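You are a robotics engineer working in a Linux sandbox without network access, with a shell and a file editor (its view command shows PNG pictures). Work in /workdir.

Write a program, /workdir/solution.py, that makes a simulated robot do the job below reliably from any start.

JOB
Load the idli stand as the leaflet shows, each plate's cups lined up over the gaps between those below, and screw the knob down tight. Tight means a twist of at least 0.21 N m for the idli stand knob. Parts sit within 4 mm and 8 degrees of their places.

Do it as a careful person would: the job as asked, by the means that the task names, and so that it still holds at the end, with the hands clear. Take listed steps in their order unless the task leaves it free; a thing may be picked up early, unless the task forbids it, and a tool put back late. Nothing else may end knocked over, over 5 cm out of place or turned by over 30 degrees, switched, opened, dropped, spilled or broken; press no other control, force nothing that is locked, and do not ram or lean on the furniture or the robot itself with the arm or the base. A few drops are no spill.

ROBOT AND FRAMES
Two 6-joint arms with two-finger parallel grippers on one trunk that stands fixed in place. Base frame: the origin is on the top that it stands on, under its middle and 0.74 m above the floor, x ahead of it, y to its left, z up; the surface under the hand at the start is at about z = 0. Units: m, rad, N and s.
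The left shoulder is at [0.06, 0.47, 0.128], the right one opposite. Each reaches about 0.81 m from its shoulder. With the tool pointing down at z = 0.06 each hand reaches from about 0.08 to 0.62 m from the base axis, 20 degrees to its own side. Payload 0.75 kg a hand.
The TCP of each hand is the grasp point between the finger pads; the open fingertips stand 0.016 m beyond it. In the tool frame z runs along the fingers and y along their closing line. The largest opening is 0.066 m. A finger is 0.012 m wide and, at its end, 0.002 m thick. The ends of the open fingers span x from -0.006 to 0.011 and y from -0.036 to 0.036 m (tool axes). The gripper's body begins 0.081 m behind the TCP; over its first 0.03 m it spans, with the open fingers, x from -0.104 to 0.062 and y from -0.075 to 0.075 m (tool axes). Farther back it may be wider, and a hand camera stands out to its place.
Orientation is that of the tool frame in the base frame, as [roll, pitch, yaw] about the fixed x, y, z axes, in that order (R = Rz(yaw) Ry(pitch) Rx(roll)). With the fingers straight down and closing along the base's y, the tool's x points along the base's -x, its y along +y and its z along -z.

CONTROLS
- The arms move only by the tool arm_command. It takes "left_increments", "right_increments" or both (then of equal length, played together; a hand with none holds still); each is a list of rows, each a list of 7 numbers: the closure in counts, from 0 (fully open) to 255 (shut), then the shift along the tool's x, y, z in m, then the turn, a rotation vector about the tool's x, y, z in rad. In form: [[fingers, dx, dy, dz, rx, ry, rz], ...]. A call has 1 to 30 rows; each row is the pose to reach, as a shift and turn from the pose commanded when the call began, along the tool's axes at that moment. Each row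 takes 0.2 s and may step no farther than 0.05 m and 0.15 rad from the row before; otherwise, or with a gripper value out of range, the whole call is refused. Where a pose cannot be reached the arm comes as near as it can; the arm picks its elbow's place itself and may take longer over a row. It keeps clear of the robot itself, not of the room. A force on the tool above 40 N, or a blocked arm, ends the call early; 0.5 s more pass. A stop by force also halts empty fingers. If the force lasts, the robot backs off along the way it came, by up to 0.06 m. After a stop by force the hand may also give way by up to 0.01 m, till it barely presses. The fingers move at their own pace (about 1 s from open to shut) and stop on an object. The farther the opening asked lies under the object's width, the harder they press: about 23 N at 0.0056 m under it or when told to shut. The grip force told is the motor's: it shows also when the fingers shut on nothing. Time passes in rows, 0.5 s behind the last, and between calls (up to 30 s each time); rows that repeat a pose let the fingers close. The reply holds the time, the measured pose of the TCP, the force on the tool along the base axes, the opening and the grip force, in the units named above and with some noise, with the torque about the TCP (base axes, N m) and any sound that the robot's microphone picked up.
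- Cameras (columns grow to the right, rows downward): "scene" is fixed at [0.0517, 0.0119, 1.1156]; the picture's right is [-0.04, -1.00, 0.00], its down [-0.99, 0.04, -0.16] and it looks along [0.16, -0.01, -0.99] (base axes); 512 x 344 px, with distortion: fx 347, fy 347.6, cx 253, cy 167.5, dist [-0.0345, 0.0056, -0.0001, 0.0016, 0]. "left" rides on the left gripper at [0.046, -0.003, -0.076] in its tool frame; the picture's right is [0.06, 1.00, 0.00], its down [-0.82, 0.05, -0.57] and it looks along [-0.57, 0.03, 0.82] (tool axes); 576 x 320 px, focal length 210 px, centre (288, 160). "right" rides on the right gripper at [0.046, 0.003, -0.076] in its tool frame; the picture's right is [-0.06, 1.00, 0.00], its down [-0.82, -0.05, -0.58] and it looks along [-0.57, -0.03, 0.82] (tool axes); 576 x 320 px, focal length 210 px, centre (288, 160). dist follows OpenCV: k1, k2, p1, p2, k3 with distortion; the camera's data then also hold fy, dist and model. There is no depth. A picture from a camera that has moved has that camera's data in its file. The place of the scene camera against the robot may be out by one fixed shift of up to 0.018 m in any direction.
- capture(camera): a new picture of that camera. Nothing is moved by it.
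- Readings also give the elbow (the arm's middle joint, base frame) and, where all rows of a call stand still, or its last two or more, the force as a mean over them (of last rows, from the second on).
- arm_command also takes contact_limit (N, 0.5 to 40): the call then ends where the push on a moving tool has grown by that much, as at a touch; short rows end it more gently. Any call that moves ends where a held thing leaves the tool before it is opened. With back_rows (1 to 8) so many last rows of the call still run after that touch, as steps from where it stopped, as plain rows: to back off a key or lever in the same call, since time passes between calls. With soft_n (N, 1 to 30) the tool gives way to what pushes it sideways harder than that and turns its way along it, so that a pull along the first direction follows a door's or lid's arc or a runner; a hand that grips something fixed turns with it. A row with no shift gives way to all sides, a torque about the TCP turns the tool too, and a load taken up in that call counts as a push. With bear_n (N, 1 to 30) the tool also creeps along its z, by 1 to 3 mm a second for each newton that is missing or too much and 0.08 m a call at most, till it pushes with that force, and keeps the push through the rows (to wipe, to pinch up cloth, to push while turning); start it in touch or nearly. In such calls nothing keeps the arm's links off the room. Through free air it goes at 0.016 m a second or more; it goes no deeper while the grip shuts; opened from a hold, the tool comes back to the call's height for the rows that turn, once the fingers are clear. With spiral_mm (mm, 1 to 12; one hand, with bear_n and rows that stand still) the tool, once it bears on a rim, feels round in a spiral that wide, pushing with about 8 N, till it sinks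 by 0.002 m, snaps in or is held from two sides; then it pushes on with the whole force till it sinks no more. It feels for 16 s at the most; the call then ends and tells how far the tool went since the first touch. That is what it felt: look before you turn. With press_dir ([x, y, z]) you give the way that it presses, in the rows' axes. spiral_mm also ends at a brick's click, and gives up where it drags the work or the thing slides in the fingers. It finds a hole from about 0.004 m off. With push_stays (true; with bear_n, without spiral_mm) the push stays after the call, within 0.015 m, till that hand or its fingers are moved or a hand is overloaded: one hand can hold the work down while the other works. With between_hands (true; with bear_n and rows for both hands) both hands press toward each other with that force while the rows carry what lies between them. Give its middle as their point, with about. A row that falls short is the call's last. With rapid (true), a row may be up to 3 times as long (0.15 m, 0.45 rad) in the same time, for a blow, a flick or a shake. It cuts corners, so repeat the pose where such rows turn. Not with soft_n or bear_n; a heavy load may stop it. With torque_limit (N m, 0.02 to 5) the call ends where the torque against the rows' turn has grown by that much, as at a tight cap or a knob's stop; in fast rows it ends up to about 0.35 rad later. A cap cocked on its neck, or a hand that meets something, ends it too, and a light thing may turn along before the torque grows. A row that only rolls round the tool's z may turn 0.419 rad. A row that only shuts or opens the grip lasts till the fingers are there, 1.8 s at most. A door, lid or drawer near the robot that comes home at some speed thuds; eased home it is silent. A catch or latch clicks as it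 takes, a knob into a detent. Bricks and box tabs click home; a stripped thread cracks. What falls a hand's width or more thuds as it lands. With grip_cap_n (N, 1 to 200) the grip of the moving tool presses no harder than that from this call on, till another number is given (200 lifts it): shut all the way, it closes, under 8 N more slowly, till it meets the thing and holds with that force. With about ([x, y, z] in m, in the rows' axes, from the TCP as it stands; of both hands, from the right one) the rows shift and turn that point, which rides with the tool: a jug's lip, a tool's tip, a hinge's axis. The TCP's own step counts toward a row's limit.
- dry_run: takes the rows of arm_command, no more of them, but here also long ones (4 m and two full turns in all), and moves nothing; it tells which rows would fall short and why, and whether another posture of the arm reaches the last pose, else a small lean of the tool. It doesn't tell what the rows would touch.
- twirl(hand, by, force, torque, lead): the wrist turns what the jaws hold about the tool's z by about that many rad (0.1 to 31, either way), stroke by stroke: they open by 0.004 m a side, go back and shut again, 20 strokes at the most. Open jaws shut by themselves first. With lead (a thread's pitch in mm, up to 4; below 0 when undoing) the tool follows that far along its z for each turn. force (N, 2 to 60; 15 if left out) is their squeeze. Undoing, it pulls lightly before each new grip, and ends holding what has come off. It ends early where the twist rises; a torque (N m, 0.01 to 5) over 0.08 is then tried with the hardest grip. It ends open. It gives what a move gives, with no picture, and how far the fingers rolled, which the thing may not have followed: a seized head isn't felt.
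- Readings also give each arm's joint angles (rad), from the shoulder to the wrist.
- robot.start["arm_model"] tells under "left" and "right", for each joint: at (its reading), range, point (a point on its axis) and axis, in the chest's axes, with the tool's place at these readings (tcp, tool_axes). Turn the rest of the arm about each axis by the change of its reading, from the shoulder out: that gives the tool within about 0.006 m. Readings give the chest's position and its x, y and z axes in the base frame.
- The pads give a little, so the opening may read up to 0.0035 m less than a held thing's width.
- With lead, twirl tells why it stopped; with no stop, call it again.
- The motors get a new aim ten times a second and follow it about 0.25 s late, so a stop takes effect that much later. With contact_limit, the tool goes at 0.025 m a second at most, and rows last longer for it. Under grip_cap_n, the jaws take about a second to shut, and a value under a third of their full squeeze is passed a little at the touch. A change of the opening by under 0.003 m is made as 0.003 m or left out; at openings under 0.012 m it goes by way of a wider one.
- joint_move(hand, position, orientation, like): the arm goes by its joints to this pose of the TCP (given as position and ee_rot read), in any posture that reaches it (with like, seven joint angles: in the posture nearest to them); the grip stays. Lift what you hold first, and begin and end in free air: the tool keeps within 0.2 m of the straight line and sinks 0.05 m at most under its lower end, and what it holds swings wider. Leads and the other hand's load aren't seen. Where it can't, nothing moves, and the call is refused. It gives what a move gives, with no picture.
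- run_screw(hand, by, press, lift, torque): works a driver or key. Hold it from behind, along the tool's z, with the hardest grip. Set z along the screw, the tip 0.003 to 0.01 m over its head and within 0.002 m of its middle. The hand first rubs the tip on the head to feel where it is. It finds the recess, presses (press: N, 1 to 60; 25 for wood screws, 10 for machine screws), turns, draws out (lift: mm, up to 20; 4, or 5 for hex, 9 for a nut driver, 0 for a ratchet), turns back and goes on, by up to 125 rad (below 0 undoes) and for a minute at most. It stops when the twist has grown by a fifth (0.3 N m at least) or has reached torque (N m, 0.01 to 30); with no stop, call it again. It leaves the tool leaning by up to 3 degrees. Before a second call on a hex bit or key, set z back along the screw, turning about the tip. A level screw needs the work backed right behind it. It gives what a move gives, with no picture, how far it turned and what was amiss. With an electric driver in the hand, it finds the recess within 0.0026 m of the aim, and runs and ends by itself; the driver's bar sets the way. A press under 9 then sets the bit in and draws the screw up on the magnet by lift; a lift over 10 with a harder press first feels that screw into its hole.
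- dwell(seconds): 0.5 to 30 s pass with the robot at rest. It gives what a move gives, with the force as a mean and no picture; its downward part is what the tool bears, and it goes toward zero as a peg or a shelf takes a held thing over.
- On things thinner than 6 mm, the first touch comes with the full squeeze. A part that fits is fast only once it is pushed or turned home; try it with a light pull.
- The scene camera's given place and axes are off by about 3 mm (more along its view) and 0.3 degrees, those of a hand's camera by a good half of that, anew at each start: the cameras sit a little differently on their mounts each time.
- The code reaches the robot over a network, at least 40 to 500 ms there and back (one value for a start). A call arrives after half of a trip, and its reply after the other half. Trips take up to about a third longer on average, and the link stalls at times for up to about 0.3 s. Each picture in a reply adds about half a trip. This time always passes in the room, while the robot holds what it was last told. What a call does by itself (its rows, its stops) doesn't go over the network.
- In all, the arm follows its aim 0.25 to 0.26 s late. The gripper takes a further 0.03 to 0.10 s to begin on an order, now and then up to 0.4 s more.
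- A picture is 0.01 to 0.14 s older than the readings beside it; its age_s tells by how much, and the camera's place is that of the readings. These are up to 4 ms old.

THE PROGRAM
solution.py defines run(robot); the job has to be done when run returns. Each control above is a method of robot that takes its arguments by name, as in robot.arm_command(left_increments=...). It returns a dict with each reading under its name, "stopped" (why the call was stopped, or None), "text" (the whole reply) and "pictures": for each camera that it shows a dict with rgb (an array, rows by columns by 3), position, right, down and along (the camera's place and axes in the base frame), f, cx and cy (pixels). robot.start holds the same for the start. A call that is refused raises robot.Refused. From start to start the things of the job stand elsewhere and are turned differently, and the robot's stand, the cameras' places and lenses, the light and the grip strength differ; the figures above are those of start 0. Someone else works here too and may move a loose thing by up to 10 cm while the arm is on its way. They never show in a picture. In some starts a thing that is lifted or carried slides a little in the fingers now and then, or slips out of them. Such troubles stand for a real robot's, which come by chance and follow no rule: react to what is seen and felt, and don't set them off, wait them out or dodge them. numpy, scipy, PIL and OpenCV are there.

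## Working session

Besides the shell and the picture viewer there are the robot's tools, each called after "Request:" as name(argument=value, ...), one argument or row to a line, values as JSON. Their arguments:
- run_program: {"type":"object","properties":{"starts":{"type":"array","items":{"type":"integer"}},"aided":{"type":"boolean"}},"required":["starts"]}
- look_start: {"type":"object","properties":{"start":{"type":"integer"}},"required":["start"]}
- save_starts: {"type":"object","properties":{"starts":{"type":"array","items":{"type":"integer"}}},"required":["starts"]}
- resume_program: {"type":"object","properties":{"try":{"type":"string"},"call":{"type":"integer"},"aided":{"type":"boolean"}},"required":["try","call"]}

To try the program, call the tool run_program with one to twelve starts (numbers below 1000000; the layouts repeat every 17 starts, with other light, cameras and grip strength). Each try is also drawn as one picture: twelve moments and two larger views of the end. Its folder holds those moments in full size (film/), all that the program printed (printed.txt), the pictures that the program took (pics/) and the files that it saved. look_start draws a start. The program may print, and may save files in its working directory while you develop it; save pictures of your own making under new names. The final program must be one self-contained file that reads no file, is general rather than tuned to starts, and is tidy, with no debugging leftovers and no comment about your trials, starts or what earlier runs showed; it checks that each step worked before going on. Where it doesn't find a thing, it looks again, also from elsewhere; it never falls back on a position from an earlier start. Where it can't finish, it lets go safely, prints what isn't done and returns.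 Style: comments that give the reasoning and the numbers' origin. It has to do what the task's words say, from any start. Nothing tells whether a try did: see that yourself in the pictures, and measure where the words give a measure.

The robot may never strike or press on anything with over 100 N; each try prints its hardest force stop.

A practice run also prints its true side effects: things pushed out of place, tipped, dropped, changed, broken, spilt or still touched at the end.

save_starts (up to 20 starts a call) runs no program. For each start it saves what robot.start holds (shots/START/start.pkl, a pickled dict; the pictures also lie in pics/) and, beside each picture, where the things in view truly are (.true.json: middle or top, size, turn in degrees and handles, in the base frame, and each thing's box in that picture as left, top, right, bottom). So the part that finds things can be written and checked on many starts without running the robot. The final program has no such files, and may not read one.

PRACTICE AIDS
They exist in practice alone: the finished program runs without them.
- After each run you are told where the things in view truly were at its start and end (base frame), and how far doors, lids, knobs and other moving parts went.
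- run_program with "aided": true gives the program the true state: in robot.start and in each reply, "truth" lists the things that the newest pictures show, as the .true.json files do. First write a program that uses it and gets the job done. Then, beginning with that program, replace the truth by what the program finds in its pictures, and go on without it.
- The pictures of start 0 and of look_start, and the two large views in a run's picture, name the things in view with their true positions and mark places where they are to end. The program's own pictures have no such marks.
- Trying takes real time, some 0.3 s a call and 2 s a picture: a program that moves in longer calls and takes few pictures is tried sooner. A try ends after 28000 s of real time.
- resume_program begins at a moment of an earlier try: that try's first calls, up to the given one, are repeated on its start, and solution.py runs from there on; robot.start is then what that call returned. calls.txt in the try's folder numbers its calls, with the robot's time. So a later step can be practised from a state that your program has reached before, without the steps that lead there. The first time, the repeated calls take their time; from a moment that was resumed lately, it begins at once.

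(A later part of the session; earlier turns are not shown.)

Request:
run_program(
  starts=[292,293,294,295,296,297,298,299,300,301,302,303],
  aided=true,
)

```text
start 292: the program ran to its end; ended at 1533 s after 878 calls; force stops 0; side effects: none; picture: runs/062_start292/film.png
truly, at the start (base frame, m): idli stand middle [0.26, -0.068, 0.081], turned -90.0 degrees; plate spacer middle [0.049, -0.078, 0.009], turned 60.0 degrees; filled idli plate middle [0.353, 0.103, 0.014], turned -93.0 degrees; plate spacer middle [0.081, -0.009, 0.009], turned 179.0 degrees; filled idli plate middle [0.349, -0.269, 0.014], turned -97.0 degrees; plate spacer middle [0.133, -0.021, 0.009], turned 76.0 degrees; filled idli plate middle [0.3, 0.324, 0.014], turned -58.0 degrees; plate spacer middle [0.093, -0.222, 0.009], turned 91.0 degrees; filled idli plate middle [0.271, -0.512, 0.014], turned -11.0 degrees; locking collar middle [0.108, -0.125, 0.005], turned 11.0 degrees; idli stand knob middle [0.214, -0.224, 0.013], turned -79.0 degrees; idli stand leaflet middle [0.568, -0.072, 0.133], turned -90.0 degrees
truly, at the end (base frame, m): idli stand middle [0.258, -0.069, 0.081], turned -90.0 degrees; filled idli plate middle [0.258, -0.068, 0.03], turned 179.0 degrees; filled idli plate middle [0.259, -0.069, 0.062], turned -46.0 degrees; filled idli plate middle [0.258, -0.068, 0.094], turned -92.0 degrees; filled idli plate middle [0.257, -0.069, 0.126], turned 133.0 degrees; locking collar middle [0.257, -0.069, 0.144], turned 25.0 degrees; idli stand knob middle [0.258, -0.069, 0.162], turned 32.0 degrees
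DROP level 5 back 0.124
Trying again: dropped by the probe.
The stand is loaded and the knob is tight.
calls 878 t 1533.2 level 10 tight True

start 293: the program ran to its end; ended at 1248 s after 855 calls; force stops 0; side effects: none; picture: runs/062_start293/film.png
truly, at the start (base frame, m): idli stand middle [0.337, 0.048, 0.081], turned -83.0 degrees; filled idli plate middle [0.409, 0.222, 0.014], turned -85.0 degrees; plate spacer middle [0.167, 0.067, 0.009], turned -154.0 degrees; filled idli plate middle [0.393, -0.159, 0.014], turned -96.0 degrees; plate spacer middle [0.209, -0.07, 0.009], turned -58.0 degrees; filled idli plate middle [0.334, 0.438, 0.014], turned 91.0 degrees; plate spacer middle [0.116, 0.014, 0.009], turned -19.0 degrees; filled idli plate middle [0.31, -0.397, 0.014], turned 100.0 degrees; locking collar middle [0.12, 0.109, 0.005], turned -17.0 degrees; idli stand knob middle [0.175, -0.011, 0.013], turned -71.0 degrees; idli stand leaflet middle [0.616, 0.034, 0.133], turned -91.0 degrees
truly, at the end (base frame, m): idli stand middle [0.334, 0.05, 0.081], turned -84.0 degrees; filled idli plate middle [0.334, 0.049, 0.03], turned -3.0 degrees; filled idli plate middle [0.335, 0.05, 0.062], turned -140.0 degrees; filled idli plate middle [0.334, 0.051, 0.094], turned 88.0 degrees; filled idli plate middle [0.335, 0.05, 0.126], turned -47.0 degrees; locking collar middle [0.335, 0.05, 0.144], turned 40.0 degrees; idli stand knob middle [0.334, 0.05, 0.162], turned -74.0 degrees
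Trying again: the spacer is not where it was seen.
DROP level 7 back 0.155
Trying again: dropped by the probe.
turn_plate 4.5
The stand is loaded and the knob is tight.
calls 855 t 1247.9 level 10 tight True

start 294: the program ran to its end; ended at 1585 s after 944 calls; force stops 0; side effects: none; picture: runs/062_start294/film.png
truly, at the start (base frame, m): idli stand middle [0.248, 0.034, 0.081], turned -93.0 degrees; plate spacer middle [0.37, 0.045, 0.009], turned -161.0 degrees; filled idli plate middle [0.358, 0.27, 0.014], turned -98.0 degrees; plate spacer middle [0.144, 0.05, 0.009], turned -139.0 degrees; filled idli plate middle [0.34, -0.154, 0.014], turned -104.0 degrees; plate spacer middle [0.405, 0.12, 0.009], turned -44.0 degrees; filled idli plate middle [0.189, 0.308, 0.014], turned -95.0 degrees; plate spacer middle [0.109, -0.25, 0.009], turned 115.0 degrees; filled idli plate middle [0.234, -0.321, 0.014], turned -93.0 degrees; locking collar middle [0.122, 0.156, 0.005], turned -118.0 degrees; idli stand knob middle [0.141, -0.018, 0.013], turned -73.0 degrees; idli stand leaflet middle [0.568, 0.015, 0.133], turned -89.0 degrees
truly, at the end (base frame, m): idli stand middle [0.246, 0.035, 0.081], turned -95.0 degrees; filled idli plate middle [0.246, 0.035, 0.094], turned 95.0 degrees; filled idli plate middle [0.247, 0.035, 0.03], turned 5.0 degrees; filled idli plate middle [0.246, 0.035, 0.062], turned -40.0 degrees; filled idli plate middle [0.245, 0.035, 0.126], turned 49.0 degrees; locking collar middle [0.246, 0.036, 0.144], turned 118.0 degrees; idli stand knob middle [0.246, 0.035, 0.162], turned -23.0 degrees
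DROP level 3 back 0.126
Trying again: dropped by the probe.
Trying again: the plate does not lie as it should in the fingers.
Trying again: the right arm stopped: stopped in row 4 (right hand): the held thing left the tool; the commanded pose is now the measured one.
Trying again: the plate does not lie as it should in the fingers.
The stand is loaded and the knob is tight.
calls 944 t 1584.9 level 10 tight True

start 295: the program ran to its end; ended at 1446 s after 887 calls; force stops 0; side effects: none; picture: runs/062_start295/film.png
truly, at the start (base frame, m): idli stand middle [0.307, -0.005, 0.081], turned 171.0 degrees; plate spacer middle [0.466, 0.03, 0.009], turned -60.0 degrees; filled idli plate middle [0.411, 0.192, 0.014], turned -83.0 degrees; plate spacer middle [0.184, -0.21, 0.009], turned -168.0 degrees; filled idli plate middle [0.384, -0.192, 0.014], turned -105.0 degrees; plate spacer middle [0.171, 0.01, 0.009], turned -74.0 degrees; filled idli plate middle [0.332, 0.413, 0.014], turned 10.0 degrees; plate spacer middle [0.162, -0.254, 0.009], turned 143.0 degrees; filled idli plate middle [0.27, -0.437, 0.014], turned 116.0 degrees; locking collar middle [0.191, -0.094, 0.005], turned 34.0 degrees; idli stand knob middle [0.142, -0.04, 0.013], turned 97.0 degrees; idli stand leaflet middle [0.616, -0.022, 0.133], turned -90.0 degrees
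truly, at the end (base frame, m): idli stand middle [0.294, -0.021, 0.081], turned 166.0 degrees; filled idli plate middle [0.294, -0.021, 0.062], turned -47.0 degrees; filled idli plate middle [0.293, -0.022, 0.03], turned -92.0 degrees; filled idli plate middle [0.294, -0.021, 0.126], turned 41.0 degrees; filled idli plate middle [0.294, -0.021, 0.094], turned -93.0 degrees; locking collar middle [0.294, -0.021, 0.144], turned 60.0 degrees; idli stand knob middle [0.294, -0.021, 0.162], turned 28.0 degrees
DROP level 7 back 0.077
Trying again: dropped by the probe.
turn_plate 4.7
The stand is loaded and the knob is tight.
calls 887 t 1446.1 level 10 tight True

start 296: the program ran to its end; ended at 1416 s after 899 calls; force stops 0; side effects: none; picture: runs/062_start296/film.png
truly, at the start (base frame, m): idli stand middle [0.323, -0.01, 0.081], turned -99.0 degrees; plate spacer middle [0.199, 0.067, 0.009], turned 143.0 degrees; filled idli plate middle [0.389, 0.173, 0.014], turned -84.0 degrees; plate spacer middle [0.081, -0.015, 0.009], turned 176.0 degrees; filled idli plate middle [0.4, -0.195, 0.014], turned -104.0 degrees; plate spacer middle [0.104, -0.063, 0.009], turned 119.0 degrees; filled idli plate middle [0.404, 0.402, 0.014], turned -171.0 degrees; plate spacer middle [0.234, -0.231, 0.009], turned 120.0 degrees; filled idli plate middle [0.341, -0.434, 0.014], turned 48.0 degrees; locking collar middle [0.453, -0.024, 0.005], turned -80.0 degrees; idli stand knob middle [0.157, -0.029, 0.013], turned -121.0 degrees; idli stand leaflet middle [0.615, -0.016, 0.133], turned -91.0 degrees
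truly, at the end (base frame, m): idli stand middle [0.305, -0.036, 0.081], turned -105.0 degrees; filled idli plate middle [0.306, -0.035, 0.062], turned -46.0 degrees; filled idli plate middle [0.305, -0.037, 0.03], turned -94.0 degrees; filled idli plate middle [0.306, -0.036, 0.126], turned 44.0 degrees; filled idli plate middle [0.305, -0.035, 0.094], turned 179.0 degrees; locking collar middle [0.305, -0.037, 0.144], turned 5.0 degrees; idli stand knob middle [0.305, -0.036, 0.162], turned 95.0 degrees
DROP level 5 back 0.033
Trying again: dropped by the probe.
The stand is loaded and the knob is tight.
calls 899 t 1415.7 level 10 tight True

start 297: the program ran to its end; ended at 458 s after 202 calls; force stops 0; side effects: none; picture: runs/062_start297/film.png
truly, at the start (base frame, m): idli stand middle [0.335, -0.05, 0.081], turned -91.0 degrees; plate spacer middle [0.197, -0.165, 0.009], turned -97.0 degrees; filled idli plate middle [0.39, 0.15, 0.014], turned -80.0 degrees; plate spacer middle [0.455, -0.032, 0.009], turned -20.0 degrees; filled idli plate middle [0.396, -0.237, 0.014], turned -98.0 degrees; plate spacer middle [0.246, -0.143, 0.009], turned -159.0 degrees; filled idli plate middle [0.189, 0.305, 0.014], turned -87.0 degrees; plate spacer middle [0.212, -0.264, 0.009], turned -17.0 degrees; filled idli plate middle [0.267, -0.425, 0.014], turned -87.0 degrees; locking collar middle [0.11, -0.048, 0.005], turned -137.0 degrees; idli stand knob middle [0.22, -0.022, 0.013], turned -28.0 degrees; idli stand leaflet middle [0.609, -0.06, 0.133], turned -90.0 degrees
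truly, at the end (base frame, m): idli stand middle [0.335, -0.05, 0.081], turned -91.0 degrees; plate spacer middle [0.197, -0.165, 0.009], turned -97.0 degrees; filled idli plate middle [0.39, 0.15, 0.014], turned -80.0 degrees; plate spacer middle [0.336, -0.05, 0.021], turned -84.0 degrees; filled idli plate middle [0.327, -0.008, 0.072], turned -148.0 degrees; plate spacer middle [0.199, -0.225, 0.009], turned -124.0 degrees; filled idli plate middle [0.189, 0.305, 0.014], turned -87.0 degrees; plate spacer middle [0.212, -0.264, 0.009], turned -17.0 degrees; filled idli plate middle [0.267, -0.425, 0.014], turned -87.0 degrees; locking collar middle [0.11, -0.048, 0.005], turned -137.0 degrees; idli stand knob middle [0.149, -0.001, 0.013], turned -43.0 degrees; idli stand leaflet middle [0.609, -0.06, 0.133], turned -90.0 degrees
Trying again: the right arm stopped: stopped in row 4 (right hand): the held thing left the tool; the commanded pose is now the measured one.
DROP level 1 back 0.073
Trying again: dropped by the probe.
p.arange(4) * QUARTER if kind == "plate" else ALL_ROUND
           ~~~~~~~~~~~~^^^^^^^
  File "solution.py", line 1286, in gap_yaw
    return self.world.yaw(self.stack[level - 2]) + QUARTER / 2 if level > 1 else 0.0
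                          ~~~~~~~~~~^^^^^^^^^^^
IndexError: list index out of range

calls 202 t 457.4 level 1 tight False

start 298: the program ran to its end; ended at 1228 s after 854 calls; force stops 0; side effects: none; picture: runs/062_start298/film.png
truly, at the start (base frame, m): idli stand middle [0.37, 0.023, 0.081], turned -165.0 degrees; plate spacer middle [0.087, 0.125, 0.009], turned 164.0 degrees; filled idli plate middle [0.4, 0.225, 0.014], turned -82.0 degrees; plate spacer middle [0.193, 0.061, 0.009], turned 72.0 degrees; filled idli plate middle [0.34, -0.17, 0.014], turned 163.0 degrees; plate spacer middle [0.237, 0.11, 0.009], turned 142.0 degrees; filled idli plate middle [0.253, 0.405, 0.014], turned -64.0 degrees; plate spacer middle [0.194, -0.066, 0.009], turned 87.0 degrees; filled idli plate middle [0.366, -0.413, 0.014], turned 64.0 degrees; locking collar middle [0.241, 0.064, 0.005], turned 160.0 degrees; idli stand knob middle [0.192, 0.001, 0.013], turned -96.0 degrees; idli stand leaflet middle [0.609, 0.033, 0.133], turned -89.0 degrees
truly, at the end (base frame, m): idli stand middle [0.353, 0.055, 0.081], turned -166.0 degrees; filled idli plate middle [0.354, 0.056, 0.03], turned -2.0 degrees; filled idli plate middle [0.354, 0.054, 0.062], turned -139.0 degrees; filled idli plate middle [0.353, 0.054, 0.094], turned -95.0 degrees; filled idli plate middle [0.354, 0.056, 0.126], turned 40.0 degrees; locking collar middle [0.353, 0.055, 0.144], turned 111.0 degrees; idli stand knob middle [0.353, 0.055, 0.162], turned -61.0 degrees
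DROP level 5 back 0.097
Trying again: dropped by the probe.
The stand is loaded and the knob is tight.
calls 854 t 1227.8 level 10 tight True

start 299: the program ran to its end; ended at 1293 s after 688 calls; force stops 0; side effects: none; picture: runs/062_start299/film.png
truly, at the start (base frame, m): idli stand middle [0.357, -0.01, 0.081], turned -83.0 degrees; plate spacer middle [0.202, 0.066, 0.009], turned 177.0 degrees; filled idli plate middle [0.4, 0.175, 0.014], turned -82.0 degrees; plate spacer middle [0.252, -0.213, 0.009], turned 160.0 degrees; filled idli plate middle [0.39, -0.191, 0.014], turned -102.0 degrees; plate spacer middle [0.15, -0.095, 0.009], turned -172.0 degrees; filled idli plate middle [0.249, 0.295, 0.014], turned -90.0 degrees; plate spacer middle [0.154, -0.235, 0.009], turned -132.0 degrees; filled idli plate middle [0.327, -0.371, 0.014], turned -121.0 degrees; locking collar middle [0.196, 0.136, 0.005], turned 35.0 degrees; idli stand knob middle [0.237, -0.13, 0.013], turned -71.0 degrees; idli stand leaflet middle [0.615, -0.035, 0.133], turned -90.0 degrees
truly, at the end (base frame, m): idli stand middle [0.337, -0.035, 0.081], turned -82.0 degrees; filled idli plate middle [0.336, -0.034, 0.063], turned -44.0 degrees; plate spacer middle [0.336, -0.036, 0.085], turned 78.0 degrees; filled idli plate middle [0.336, -0.036, 0.031], turned -179.0 degrees; filled idli plate middle [0.249, 0.295, 0.014], turned -90.0 degrees; plate spacer middle [0.154, -0.235, 0.009], turned -132.0 degrees; filled idli plate middle [0.254, -0.357, 0.014], turned -127.0 degrees; locking collar middle [0.196, 0.136, 0.005], turned 35.0 degrees; idli stand knob middle [0.209, -0.18, 0.013], turned 156.0 degrees
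Trying again: the plate is not where it was seen.
Trying again: the plate is not where it was seen.
Trying again: the plate is not where it was seen.
Trying again: the plate is not where it was seen.
Trying again: the plate is not where it was seen.
Trying again: the plate is not where it was seen.
Trying again: the plate is not where it was seen.
Trying again: the plate is not where it was seen.
Trying again: the plate is not where it was seen.
Trying again: the plate is not where it was seen.
Not done: 2 plates not on the stand; 1 spacer not on the stand; 1 collar not on the stand; 1 knob not on the stand; the knob is not screwed tight.
calls 688 t 1293.3 level 5 tight False

start 300: the program ran to its end; ended at 1323 s after 873 calls; force stops 0; side effects: none; picture: runs/062_start300/film.png
truly, at the start (base frame, m): idli stand middle [0.313, -0.067, 0.081], turned -88.0 degrees; plate spacer middle [0.113, -0.152, 0.009], turned -160.0 degrees; filled idli plate middle [0.384, 0.113, 0.014], turned -90.0 degrees; plate spacer middle [0.153, 0.001, 0.009], turned 37.0 degrees; filled idli plate middle [0.359, -0.247, 0.014], turned -97.0 degrees; plate spacer middle [0.258, 0.068, 0.009], turned -159.0 degrees; filled idli plate middle [0.381, 0.348, 0.014], turned -135.0 degrees; plate spacer middle [0.101, -0.34, 0.009], turned -166.0 degrees; filled idli plate middle [0.273, -0.395, 0.014], turned -87.0 degrees; locking collar middle [0.189, 0.071, 0.005], turned -158.0 degrees; idli stand knob middle [0.135, -0.055, 0.013], turned -76.0 degrees; idli stand leaflet middle [0.614, -0.048, 0.133], turned -91.0 degrees
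truly, at the end (base frame, m): idli stand middle [0.311, -0.071, 0.081], turned -88.0 degrees; filled idli plate middle [0.311, -0.071, 0.062], turned 39.0 degrees; filled idli plate middle [0.312, -0.072, 0.03], turned 174.0 degrees; filled idli plate middle [0.311, -0.07, 0.126], turned 129.0 degrees; filled idli plate middle [0.311, -0.071, 0.094], turned 174.0 degrees; locking collar middle [0.311, -0.071, 0.144], turned -145.0 degrees; idli stand knob middle [0.311, -0.071, 0.162], turned 138.0 degrees
DROP level 3 back 0.100
Trying again: dropped by the probe.
The stand is loaded and the knob is tight.
calls 873 t 1323.2 level 10 tight True

start 301: the program ran to its end; ended at 2574 s after 1178 calls; force stops 0; side effects: none; picture: runs/062_start301/film.png
truly, at the start (base frame, m): idli stand middle [0.32, -0.059, 0.081], turned -89.0 degrees; plate spacer middle [0.15, -0.059, 0.009], turned -93.0 degrees; filled idli plate middle [0.382, 0.145, 0.014], turned -82.0 degrees; plate spacer middle [0.392, -0.424, 0.009], turned -46.0 degrees; filled idli plate middle [0.4, -0.245, 0.014], turned -104.0 degrees; plate spacer middle [0.268, -0.191, 0.009], turned -157.0 degrees; filled idli plate middle [0.207, 0.312, 0.014], turned -80.0 degrees; plate spacer middle [0.151, -0.117, 0.009], turned -168.0 degrees; filled idli plate middle [0.273, -0.426, 0.014], turned -91.0 degrees; locking collar middle [0.231, 0.099, 0.005], turned -111.0 degrees; idli stand knob middle [0.184, -0.003, 0.013], turned -83.0 degrees; idli stand leaflet middle [0.609, -0.06, 0.133], turned -90.0 degrees
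truly, at the end (base frame, m): idli stand middle [0.318, -0.064, 0.081], turned -91.0 degrees; filled idli plate middle [0.317, -0.064, 0.062], turned -138.0 degrees; filled idli plate middle [0.318, -0.064, 0.03], turned 178.0 degrees; filled idli plate middle [0.318, -0.064, 0.126], turned 41.0 degrees; filled idli plate middle [0.318, -0.064, 0.094], turned 177.0 degrees; locking collar middle [0.318, -0.064, 0.144], turned -145.0 degrees; idli stand knob middle [0.318, -0.064, 0.162], turned -123.0 degrees
DROP level 1 back 0.112
Trying again: dropped by the probe.
Trying again: the plate is not where it was seen.
Trying again: the plate is not where it was seen.
Trying again: the plate is not where it was seen.
Trying again: the spacer is not where it was seen.
The stand is loaded and the knob is tight.
calls 1178 t 2573.9 level 10 tight True

start 302: the program ran to its end; ended at 3194 s after 1357 calls; force stops 0; side effects: none; picture: runs/062_start302/film.png
truly, at the start (base frame, m): idli stand middle [0.31, -0.01, 0.081], turned -90.0 degrees; plate spacer middle [0.417, -0.017, 0.009], turned -180.0 degrees; filled idli plate middle [0.378, 0.181, 0.014], turned 0.0 degrees; plate spacer middle [0.09, 0.087, 0.009], turned 164.0 degrees; filled idli plate middle [0.377, -0.173, 0.014], turned -91.0 degrees; plate spacer middle [0.043, 0.207, 0.009], turned 7.0 degrees; filled idli plate middle [0.256, 0.423, 0.014], turned 20.0 degrees; plate spacer middle [0.227, 0.153, 0.009], turned 88.0 degrees; filled idli plate middle [0.38, -0.39, 0.014], turned -62.0 degrees; locking collar middle [0.226, -0.139, 0.005], turned 101.0 degrees; idli stand knob middle [0.137, -0.019, 0.013], turned -114.0 degrees; idli stand leaflet middle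 [0.612, 0.013, 0.133], turned -89.0 degrees
truly, at the end (base frame, m): idli stand middle [0.302, -0.025, 0.081], turned -90.0 degrees; filled idli plate middle [0.301, -0.026, 0.063], turned 46.0 degrees; filled idli plate middle [0.302, -0.025, 0.031], turned 1.0 degrees; filled idli plate middle [0.302, -0.026, 0.126], turned -134.0 degrees; filled idli plate middle [0.302, -0.024, 0.094], turned 1.0 degrees; idli stand knob middle [0.133, -0.004, 0.013], turned -118.0 degrees
DROP level 1 back 0.105
Trying again: dropped by the probe.
Trying again: the fingers did not close on the plate.
Trying again: the right arm stopped: stopped in row 1 (right hand): the held thing left the tool; the commanded pose is now the measured one.
Trying again: no collar was found.
Trying again: no collar was found.
Trying again: no collar was found.
Trying again: no collar was found.
Trying again: no collar was found.
Trying again: no collar was found.
Trying again: no collar was found.
Trying again: no collar was found.
Trying again: no collar was found.
Trying again: no collar was found.
Not done: 1 collar not on the stand; 1 knob not on the stand; the knob is not screwed tight.
calls 1357 t 3194.1 level 8 tight False

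start 303: the program ran to its end; ended at 1521 s after 849 calls; force stops 0; side effects: none; picture: runs/062_start303/film.png
truly, at the start (base frame, m): idli stand middle [0.346, 0.045, 0.081], turned -84.0 degrees; plate spacer middle [0.202, 0.057, 0.009], turned -74.0 degrees; filled idli plate middle [0.369, 0.217, 0.014], turned -94.0 degrees; plate spacer middle [0.137, 0.095, 0.009], turned 14.0 degrees; filled idli plate middle [0.376, -0.137, 0.014], turned -85.0 degrees; plate spacer middle [0.104, -0.063, 0.009], turned 106.0 degrees; filled idli plate middle [0.271, 0.438, 0.014], turned -129.0 degrees; plate spacer middle [0.186, -0.098, 0.009], turned 27.0 degrees; filled idli plate middle [0.145, -0.273, 0.014], turned 35.0 degrees; locking collar middle [0.242, 0.257, 0.005], turned 125.0 degrees; idli stand knob middle [0.145, 0.022, 0.013], turned -110.0 degrees; idli stand leaflet middle [0.615, 0.022, 0.133], turned -90.0 degrees
truly, at the end (base frame, m): idli stand middle [0.344, 0.045, 0.081], turned -86.0 degrees; filled idli plate middle [0.344, 0.046, 0.03], turned 11.0 degrees; filled idli plate middle [0.344, 0.045, 0.062], turned 145.0 degrees; filled idli plate middle [0.345, 0.046, 0.126], turned -126.0 degrees; filled idli plate middle [0.345, 0.046, 0.094], turned 100.0 degrees; locking collar middle [0.345, 0.046, 0.144], turned 77.0 degrees; idli stand knob middle [0.344, 0.045, 0.162], turned 110.0 degrees
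DROP level 3 back 0.133
Trying again: dropped by the probe.
The stand is loaded and the knob is tight.
calls 849 t 1520.9 level 10 tight True
```

```bash
cd /workdir; f=runs/062_start299/trace.txt; n=$(grep -n MISHAP $f | head -1 | cut -d: -f1); sed -n "$((n-22)),$((n+2))p" $f | cut -c1-330; echo ...; grep -n "MISHAP\|TAKE\|SURVEY" $f | sed -n '7,16p' | cut -c1-200;  n=$(grep -n MISHAP $f | sed -n 2p | cut -d: -f1); sed -n "$((n-12)),$((n))p" $f | cut -c1-430
```

```text
[329 512]   step r z 99.5 miss [-0.15 -0.67  1.3 ] [ 0.11 -0.26  0.11] F [2.  3.5 7. ] w 16.8 <spacer [0.336, -0.036] z0.081 y78.0 t1>
[330 512]  look r dtool [-0.03 -0.    0.02] seen co100 st52 pl*62 missed 
[330 512]  grip spacer d [ 0.17 -0.28 -0.03] [-0.31  0.21 -0.  ] support 0.85 n 40 in tool [ 8.91 -0.09 16.86] axis [-0.53  0.   -0.85] w 16.8 tilt 0.2 <spacer [0.336, -0.036] z0.081 y78.0 t1>
[331 514]   step r z 97.5 miss [-0.57 -0.73 -0.78] [0.07 0.08 0.07] F [2.4 1.7 6.9] w 16.8 <spacer [0.336, -0.036] z0.077 y78.0 t1>
[332 515]   step r z 95.5 miss [-0.29 -1.03 -0.11] [-0.26 -0.35  0.  ] F [-0.6 -3.8  2. ] w 16.8 <spacer [0.336, -0.036] z0.076 y78.0 t0>
[333 516]  fingers r 0.033 w 33.0 f 0.0
[334 518]  move r [338.56 -38.69 117.23] miss [-0.19 -1.57 -4.29] q [ 1.02  0.44  1.54 -0.08  0.61  0.19] 
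[335 519]  fingers r 0.066 w 66.0 f 0.2
[336 519]  look r dtool [-0.03 -0.    0.03] seen co64 st53 pl*65 sp*75 missed 
[337 522]  move r [338.4  -39.65 225.  ] miss [-1.74  0.19 -4.36] q [ 1.02  0.35  1.29 -0.04  0.94  0.14] 
[338 524]  move r [ 287.79 -102.79  220.64] miss [1.25 0.62 1.42] q [ 1.05  0.09  1.61 -0.07  0.88  0.18] 
[339 524]  look r dtool [ 0.   -0.01  0.01] seen co92 st92 pl*81 missed 
[339 524] STATE plate [254.3 294.9  -0. ] 89.9 | plate* [340.1 -35.   49. ] 45.3 | plate [ 328.5 -372.8   -0. ] 58.9 | plate* [339.7 -36.3  16.9] 0.3 | stand [340.5 -35.8   0.1] 0.1 | knob [ 210.6 -179.8    0.1] 45.0 | collar [200.  135.9  -0. ] 0.0 | spacer* [340.5 -35.8  44.1] 30.2 | spacer* [340.6 -36.   75.5] 15.0 | spacer* 
[339 524] TRUTH stand [0.337, -0.035] 0.0 y8.0 t0 | spacer [0.337, -0.036] 0.012 y20.0 t0 | plate [0.336, -0.034] 0.049 y46.0 t0 | spacer [0.336, -0.036] 0.076 y78.0 t0 | plate [0.336, -0.036] 0.017 y1.0 t0 | spacer [0.337, -0.036] 0.044 y44.0 t0 | plate [0.249, 0.295] 0.0 y0.0 t0 | spacer [0.154, -0.235] 0.0 y48.0 t0 | plate [0
[340 526]  move r [ 295.96 -104.73  225.  ] miss [-1.03  1.42  1.01] q [1.   0.08 1.62 0.03 0.86 0.02] 
[341 526]  look r dtool [ 0.01 -0.01 -0.02] seen co92 st92 pl*78 missed 
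[341 526] TAKE 5 right plate [ 328.55 -372.82   -0.01] heading 81 lean 32 merit 0.96
[342 531]  move r [ 328.23 -374.92  225.  ] miss [-1.08  0.16  3.55] q [-0.05 -0.18  1.86  0.6   1.39 -1.55] 
[343 531]  watch l dtool [-0.   -0.02  0.01] seen pl*93 missed 
[344 534]  move r [ 328.23 -374.92   79.03] miss [ 0.8  -0.81  0.57] q [-0.06  0.04  2.2   0.74  0.94 -1.9 ] 
[345 534]  look r dtool [-0.01  0.01 -0.01] seen st94 missed pl4
[346 534]  look r dtool [-0. -0. -0.] seen st94 missed pl4
[346 534] MISHAP the plate is not where it was seen
[346 534] RECOVER
[346 534] STATE plate [254.3 294.9  -0. ] 89.9 | plate* [340.1 -34.9  49. ] 45.3 | plate [ 328.5 -372.8   -0. ] 58.9 | plate* [339.7 -36.2  16.9] 0.3 | stand [340.5 -35.7   0.1] 0.1 | knob [ 210.6 -179.8    0.1] 45.0 | collar [200.  135.9  -0. ] 0.0 | spacer* [340.5 -35.7  44.1] 30.2 | spacer* [340.6 -35.9  75.5] 15.0 | spacer* 
...
285:[243 388] TAKE 3 left plate [404.66 174.01   0.04] heading -105 lean 32 merit 0.97
344:[292 456] TAKE 4 right spacer [ 254.45 -213.3    -0.07] heading 128 lean 32 merit 0.96
403:[341 526] TAKE 5 right plate [ 328.55 -372.82   -0.01] heading 81 lean 32 merit 0.96
409:[346 534] MISHAP the plate is not where it was seen
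416:[349 540] SURVEY 5
446:[375 591] TAKE 5 left stand [340.41 -35.44   0.09] heading -60 lean 32 merit 1.00
453:[381 611] MISHAP the plate is not where it was seen
460:[384 616] SURVEY 5
490:[410 670] TAKE 5 right stand [340.16 -35.39   0.08] heading 60 lean 32 merit 1.00
496:[415 686] MISHAP the plate is not where it was seen
[374 591]  move r [ 250. -250.  260.] miss [ 0.32 -0.65  3.2 ] q [ 0.87 -0.23  1.7   0.01  1.36  0.09] 
[375 591]  look r dtool [-0.    0.02  0.01] seen st94 pl*58 missed 
[375 591] STATE plate* [339.9 -34.7  49.5] 45.4 | plate* [339.6 -36.   16.8] 0.3 | stand [340.4 -35.4   0.1] 0.1 | spacer* [340.3 -35.5  44.1] 30.2 | spacer* [340.4 -35.7  75.5] 15.0 | spacer* [340.4 -35.7  11.7] 29.7 | plate [253.8 295.1  -0.2] 89.9 | plate [ 254.4 -357.7    0.6] 52.9 | knob [ 210.7 -179.2    0. ] 0.0 | collar [199.6 136.7  -0. ] 0.0 | spacer [ 155.8 -235.5    0. ] 0.0
[375 591] TRUTH stand [0.337, -0.035] 0.0 y8.0 t0 | spacer [0.337, -0.036] 0.012 y20.0 t0 | plate [0.336, -0.034] 0.049 y46.0 t0 | spacer [0.336, -0.036] 0.076 y78.0 t0 | plate [0.336, -0.036] 0.017 y1.0 t0 | spacer [0.337, -0.036] 0.044 y44.0 t0 | plate [0.249, 0.295] 0.0 y0.0 t0 | spacer [0.154, -0.235] 0.0 y48.0 t0 | plate [0.254, -0.357] 0.0 y53.0 t0 | collar [0.196, 0.136] 0.0 y35.0 t0 | knob [0.209, -0.18] 0.0 y66.0 t0
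[375 591] SHIFT_STAND 5 [334.41 -45.84   0.  ]
[375 591] TAKE 5 left stand [340.41 -35.44   0.09] heading -60 lean 32 merit 1.00
[376 604]  move r [ 220. -370.  270.] miss [-1.38 -2.23  3.64] q [ 0.47 -0.43  1.78  0.1   1.69 -0.82] 
[377 610]  move l [339.35 -33.61 225.  ] miss [ 0.07  1.26 -1.87] q [-1.06  0.58  0.96 -0.02  1.07  0.  ] 
[378 610]  watch r dtool [-0.02  0.06 -0.06] seen pl*79(2.1) missed 
[379 611]  move l [339.35 -33.61 214.13] miss [ 0.5   0.12 -2.68] q [-1.06  0.58  0.99 -0.01  1.02 -0.01] 
[380 611]  look l dtool [0.   0.03 0.02] seen pl92 st82 missed 
[381 611]  look l dtool [0.   0.02 0.01] seen pl94 st100 missed 
[381 611] MISHAP the plate is not where it was seen
```

```bash
cd /workdir; f=runs/062_start297/trace.txt; grep -n "STATE\|TRUTH\|MOVE_ASIDE\|MISHAP" $f | tail -4 | cut -c1-700; echo; f=runs/062_start301/trace.txt; grep -n "MISHAP\|TAKE\|SURVEY\|MOVE_ASIDE\|SET_DOWN\|DROP\|SHIFT\|MAKE_ROOM" $f | sed -n '1,40p' | cut -c1-170
```

```text
239:[202 457] TRUTH stand [0.335, -0.05] 0.0 y89.0 t0 | spacer [0.197, -0.165] 0.0 y83.0 t0 | plate [0.39, 0.15] 0.0 y10.0 t0 | spacer [0.336, -0.05] 0.012 y6.0 t0 | plate [0.327, -0.008] -0.025 y32.0 t63 | spacer [0.199, -0.225] 0.0 y56.0 t0 | plate [0.189, 0.305] 0.0 y3.0 t0 | spacer [0.212, -0.264] 0.0 y73.0 t0 | plate [0.267, -0.425] 0.0 y3.0 t0 | collar [0.11, -0.048] 0.0 y43.0 t0 | knob [0.149, -0.001] 0.0 y47.0 t0
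240:[202 457] MOVE_ASIDE plate [342.53 -26.39  41.08] tilt 0 cpu 34
241:[202 457] MOVE_ASIDE done False <plate [0.327, -0.008] z-0.025 y-148.0 t63> cpu 34
243:[202 457] MOVE_ASIDE plate [388.51 151.95   0.32] tilt 0 cpu 34

1:[2 2] SURVEY 0
31:[29 73] MOVE_ASIDE knob [192.53  -1.24   0.01] tilt 0 cpu 10
32:[29 73] TAKE 0 left knob [192.53  -1.24   0.01] heading -105 lean 32 merit 0.98
50:[45 114] SET_DOWN 0 [150.  30.   0.] yaw -15 tilt 0
67:[58 139] MOVE_ASIDE done True <knob [0.141, 0.028] z0.0 y-98.0 t0> cpu 11
68:[58 139] TAKE 0 right spacer [ 276.03 -190.03   -0.  ] heading 15 lean 32 merit 0.97
130:[110 234] TAKE 1 right plate [ 407.93 -244.84    0.02] heading 98 lean 32 merit 0.96
149:[126 267] DROP 1 0.11210805644039315
151:[128 272] MISHAP dropped by the probe
157:[130 276] SURVEY 1
216:[186 444] MOVE_ASIDE plate [ 221.62 -100.35    2.  ] tilt 0 cpu 31
217:[186 444] TAKE 1 left plate [ 221.62 -100.35    2.  ] heading -83 lean 32 merit 0.99
235:[203 489] SET_DOWN 1 [ 150. -150.    0.] yaw 75 tilt 0
250:[216 510] MISHAP the plate is not where it was seen
257:[219 518] SURVEY 1
316:[276 692] MOVE_ASIDE plate [ 152.   -144.12    4.02] tilt 0 cpu 49
317:[276 692] TAKE 1 right plate [ 152.   -144.12    4.02] heading 5 lean 32 merit 0.96
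334:[292 732] SET_DOWN 1 [ 150. -180.    0.] yaw 105 tilt 0
348:[304 752] MISHAP the plate is not where it was seen
355:[307 760] SURVEY 1
414:[363 928] MOVE_ASIDE plate [ 149.99 -166.85    9.88] tilt 0 cpu 68
415:[363 928] TAKE 1 right plate [ 149.99 -166.85    9.88] heading -4 lean 32 merit 0.96
432:[379 968] SET_DOWN 1 [ 150. -180.    0.] yaw 60 tilt 0
448:[391 993] MOVE_ASIDE done True <plate [0.145, -0.171] z-0.007 y-122.0 t6> cpu 70
449:[391 993] SURVEY 1
510:[450 1172] TAKE 1 right plate [ 152.52 -170.5     0.16] heading 36 lean 32 merit 0.96
516:[455 1180] MISHAP the plate is not where it was seen
523:[458 1187] SURVEY 1
584:[517 1367] TAKE 1 right plate [ 152.41 -170.44    0.17] heading 126 lean 32 merit 0.96
665:[586 1487] TAKE 2 right spacer [155.44 -54.03  -0.03] heading 113 lean 32 merit 0.97
671:[591 1496] MISHAP the spacer is not where it was seen
678:[594 1503] SURVEY 2
707:[620 1567] TAKE 2 right spacer [211.49 -76.77  -0.02] heading 7 lean 32 merit 0.84
766:[669 1668] TAKE 3 left plate [389.09 146.97   0.14] heading -15 lean 32 merit 0.98
823:[716 1752] TAKE 4 left spacer [ 143.65 -118.43   -0.02] heading -75 lean 32 merit 0.99
882:[765 1843] TAKE 5 right plate [ 281.22 -425.57   -0.25] heading 111 lean 32 merit 0.95
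936:[809 1925] TAKE 6 right spacer [ 400.56 -423.11   -0.02] heading 45 lean 32 merit 0.97
993:[856 2014] TAKE 7 left plate [213.19 313.97   0.25] heading -147 lean 32 merit 0.66
1044:[898 2093] TAKE 8 left collar [238.15  99.9   -0.05] heading -30 lean 32 merit 0.97
1096:[940 2163] TAKE 9 right knob [148.38  29.42   0.  ] heading 82 lean 0 merit 0.67
```

```bash
cd /workdir; f=runs/062_start302/trace.txt; grep -n "MISHAP\|TAKE\|SURVEY\|MOVE_ASIDE\|SET_DOWN\|DROP\|SHIFT\|MAKE_ROOM" $f | sed -n '1,24p' | cut -c1-170; grep -n "TRUTH" $f | sed 's/|/\n/g' | grep "TRUTH\|collar" | cut -c1-70 | head -24; ls runs/062_start297/ov | tail -14
```

```text
1:[2 2] SURVEY 0
31:[29 67] SHIFT_STAND 0 [304.13 -28.46   0.  ]
32:[29 67] TAKE 0 right stand [314.13 -11.14   0.01] heading 60 lean 32 merit 1.00
58:[52 106] TAKE 0 right spacer [421.31 -18.02  -0.01] heading 82 lean 32 merit 0.97
118:[102 181] TAKE 1 right plate [ 380.67 -174.76   -0.03] heading 111 lean 32 merit 0.96
137:[118 213] DROP 1 0.10492984546634831
140:[120 217] MISHAP dropped by the probe
146:[122 220] SURVEY 1
205:[178 377] MOVE_ASIDE plate [188.51 -57.02   5.87] tilt 0 cpu 31
206:[178 377] TAKE 1 left plate [188.51 -57.02   5.87] heading -79 lean 32 merit 1.00
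224:[195 419] SET_DOWN 1 [ 120. -120.    0.] yaw 45 tilt 0
241:[208 442] MOVE_ASIDE done True <plate [0.118, -0.118] z0.0 y136.0 t0> cpu 33
242:[208 442] SURVEY 1
303:[268 612] TAKE 1 right plate [ 120.4  -119.76   -0.05] heading 158 lean 32 merit 0.96
365:[321 700] TAKE 2 left spacer [230.54 153.14  -0.02] heading -97 lean 32 merit 0.97
424:[370 777] TAKE 3 left plate [381.62 180.53   0.03] heading -112 lean 32 merit 0.97
479:[415 848] TAKE 4 left spacer [92.44 86.7  -0.01] heading -128 lean 32 merit 0.97
561:[485 957] TAKE 5 right plate [ 383.27 -392.61   -0.01] heading 50 lean 32 merit 0.97
573:[496 980] MISHAP the fingers did not close on the plate
580:[499 987] SURVEY 5
641:[558 1154] TAKE 5 right plate [ 385.61 -392.53    0.73] heading -40 lean 32 merit 0.96
655:[572 1178] MISHAP the right arm stopped: stopped in row 1 (right hand): the held thing left the tool; the commanded pose is now the measured one
662:[575 1184] SURVEY 5
723:[635 1356] TAKE 5 right plate [ 385.23 -392.36    0.48] heading -40 lean 32 merit 0.96
30:[29 67] TRUTH stand [0.31, -0.01] 0.0 y0.0 t0 
 collar [0.226, -0.139] 0.0 y11.0 t0 
57:[52 106] TRUTH stand [0.301, -0.027] 0.0 y0.0 t0 
 collar [0.226, -0.139] 0.0 y11.0 t0 
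115:[100 177] TRUTH stand [0.301, -0.027] 0.0 y0.0 t0 
 collar [0.226, -0.139] 0.0 y11.0 t0 
143:[120 217] TRUTH stand [0.301, -0.027] 0.0 y0.0 t0 
 collar [0.374, -0.375] 0.011 y79.0 t42 
204:[178 377] TRUTH stand [0.301, -0.027] 0.0 y0.0 t0 
 collar [0.374, -0.375] 0.011 y79.0 t42 
240:[208 442] TRUTH stand [0.301, -0.027] 0.0 y0.0 t0 
 collar [0.374, -0.375] 0.011 y79.0 t42 
300:[265 600] TRUTH stand [0.301, -0.027] 0.0 y0.0 t0 
 collar [0.374, -0.375] 0.011 y79.0 t42 
364:[321 700] TRUTH stand [0.302, -0.027] 0.0 y0.0 t0 
 collar [0.374, -0.375] 0.011 y79.0 t42 
421:[368 774] TRUTH stand [0.302, -0.027] 0.0 y0.0 t0 
 collar [0.374, -0.375] 0.011 y79.0 t42 
478:[415 848] TRUTH stand [0.302, -0.027] 0.0 y0.0 t0 
 collar [0.374, -0.375] 0.011 y79.0 t42 
557:[482 946] TRUTH stand [0.301, -0.025] 0.0 y0.0 t0 
 collar [0.374, -0.375] 0.011 y79.0 t42 
576:[496 980] TRUTH stand [0.301, -0.025] 0.0 y0.0 t0 
 collar [0.379, -0.379] 0.01 y50.0 t90 
0163.jpg
0170.jpg
0179.jpg
0181.jpg
0183.jpg
0185.jpg
0187.jpg
0189.jpg
0192.jpg
0194.jpg
0196.jpg
0198.jpg
0200.jpg
0202.jpg
```

```bash
cd /workdir; sed -n 238p runs/062_start297/trace.txt | cut -c1-500; sed -n 508,516p runs/062_start301/trace.txt | cut -c1-620; python - <<'EOF'
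import cv2,numpy as np
a=[cv2.resize(cv2.imread(f'/workdir/runs/062_start297/ov/{n:04d}.jpg'),None,fx=.7,fy=.7) for n in (181,183,196,200)]+[cv2.resize(cv2.imread(f'/workdir/runs/062_start301/ov/{n:04d}.jpg'),None,fx=.7,fy=.7) for n in (454,455)]
cv2.imwrite('/tmp/a.png',np.vstack([np.hstack(a[:2]),np.hstack(a[2:4]),np.hstack(a[4:])]))
EOF
```

```text
[202 457] STATE stand [335.1 -48.3   0. ] 90.0 | spacer* [335.4 -48.5  11.9] 44.9 | plate [187.3 306.    0. ] 3.6 | plate [388.5 152.    0.3] 10.6 | plate [ 268.  -424.2   -0.3] 2.7 | plate [342.5 -26.4  41.1] 45.9 C32.3 | knob [149.1   0.8   0. ] 0.0 | collar [110.2 -46.6   0. ] 0.0 | spacer [ 197.7 -163.7   -0. ] 0.0 | spacer [ 212.1 -262.8   -0. ] 0.0 | spacer [ 199.  -223.2   -0. ] 0.0
[449 1172]  move r [ 282.53 -126.83  225.  ] miss [ 0.43 -1.08  4.64] q [ 0.99  0.01  1.69  0.    0.91 -0.03] 
[450 1172]  look r dtool [-0.02  0.02 -0.  ] seen co92 pl73 st91 missed 
[450 1172] TAKE 1 right plate [ 152.52 -170.5     0.16] heading 36 lean 32 merit 0.96
[451 1176]  move r [ 150.8  -171.74  225.  ] miss [-0.02 -0.71  4.53] q [ 1.55 -0.22  1.89 -0.48  1.18  1.04] 
[452 1176]  watch l dtool [-0.02 -0.01 -0.  ] seen st96(0.9) missed 
[453 1180]  move r [ 150.8  -171.74   79.2 ] miss [-0.39  2.1   2.45] q [ 1.54  0.    2.24 -0.73  0.72  1.43] 
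[454 1180]  look r dtool [ 0.02 -0.01  0.05] seen pl70 st95 missed pl18
[455 1180]  look r dtool [ 0.01 -0.02  0.04] seen pl65 st95 missed pl20
[455 1180] MISHAP the plate is not where it was seen
```

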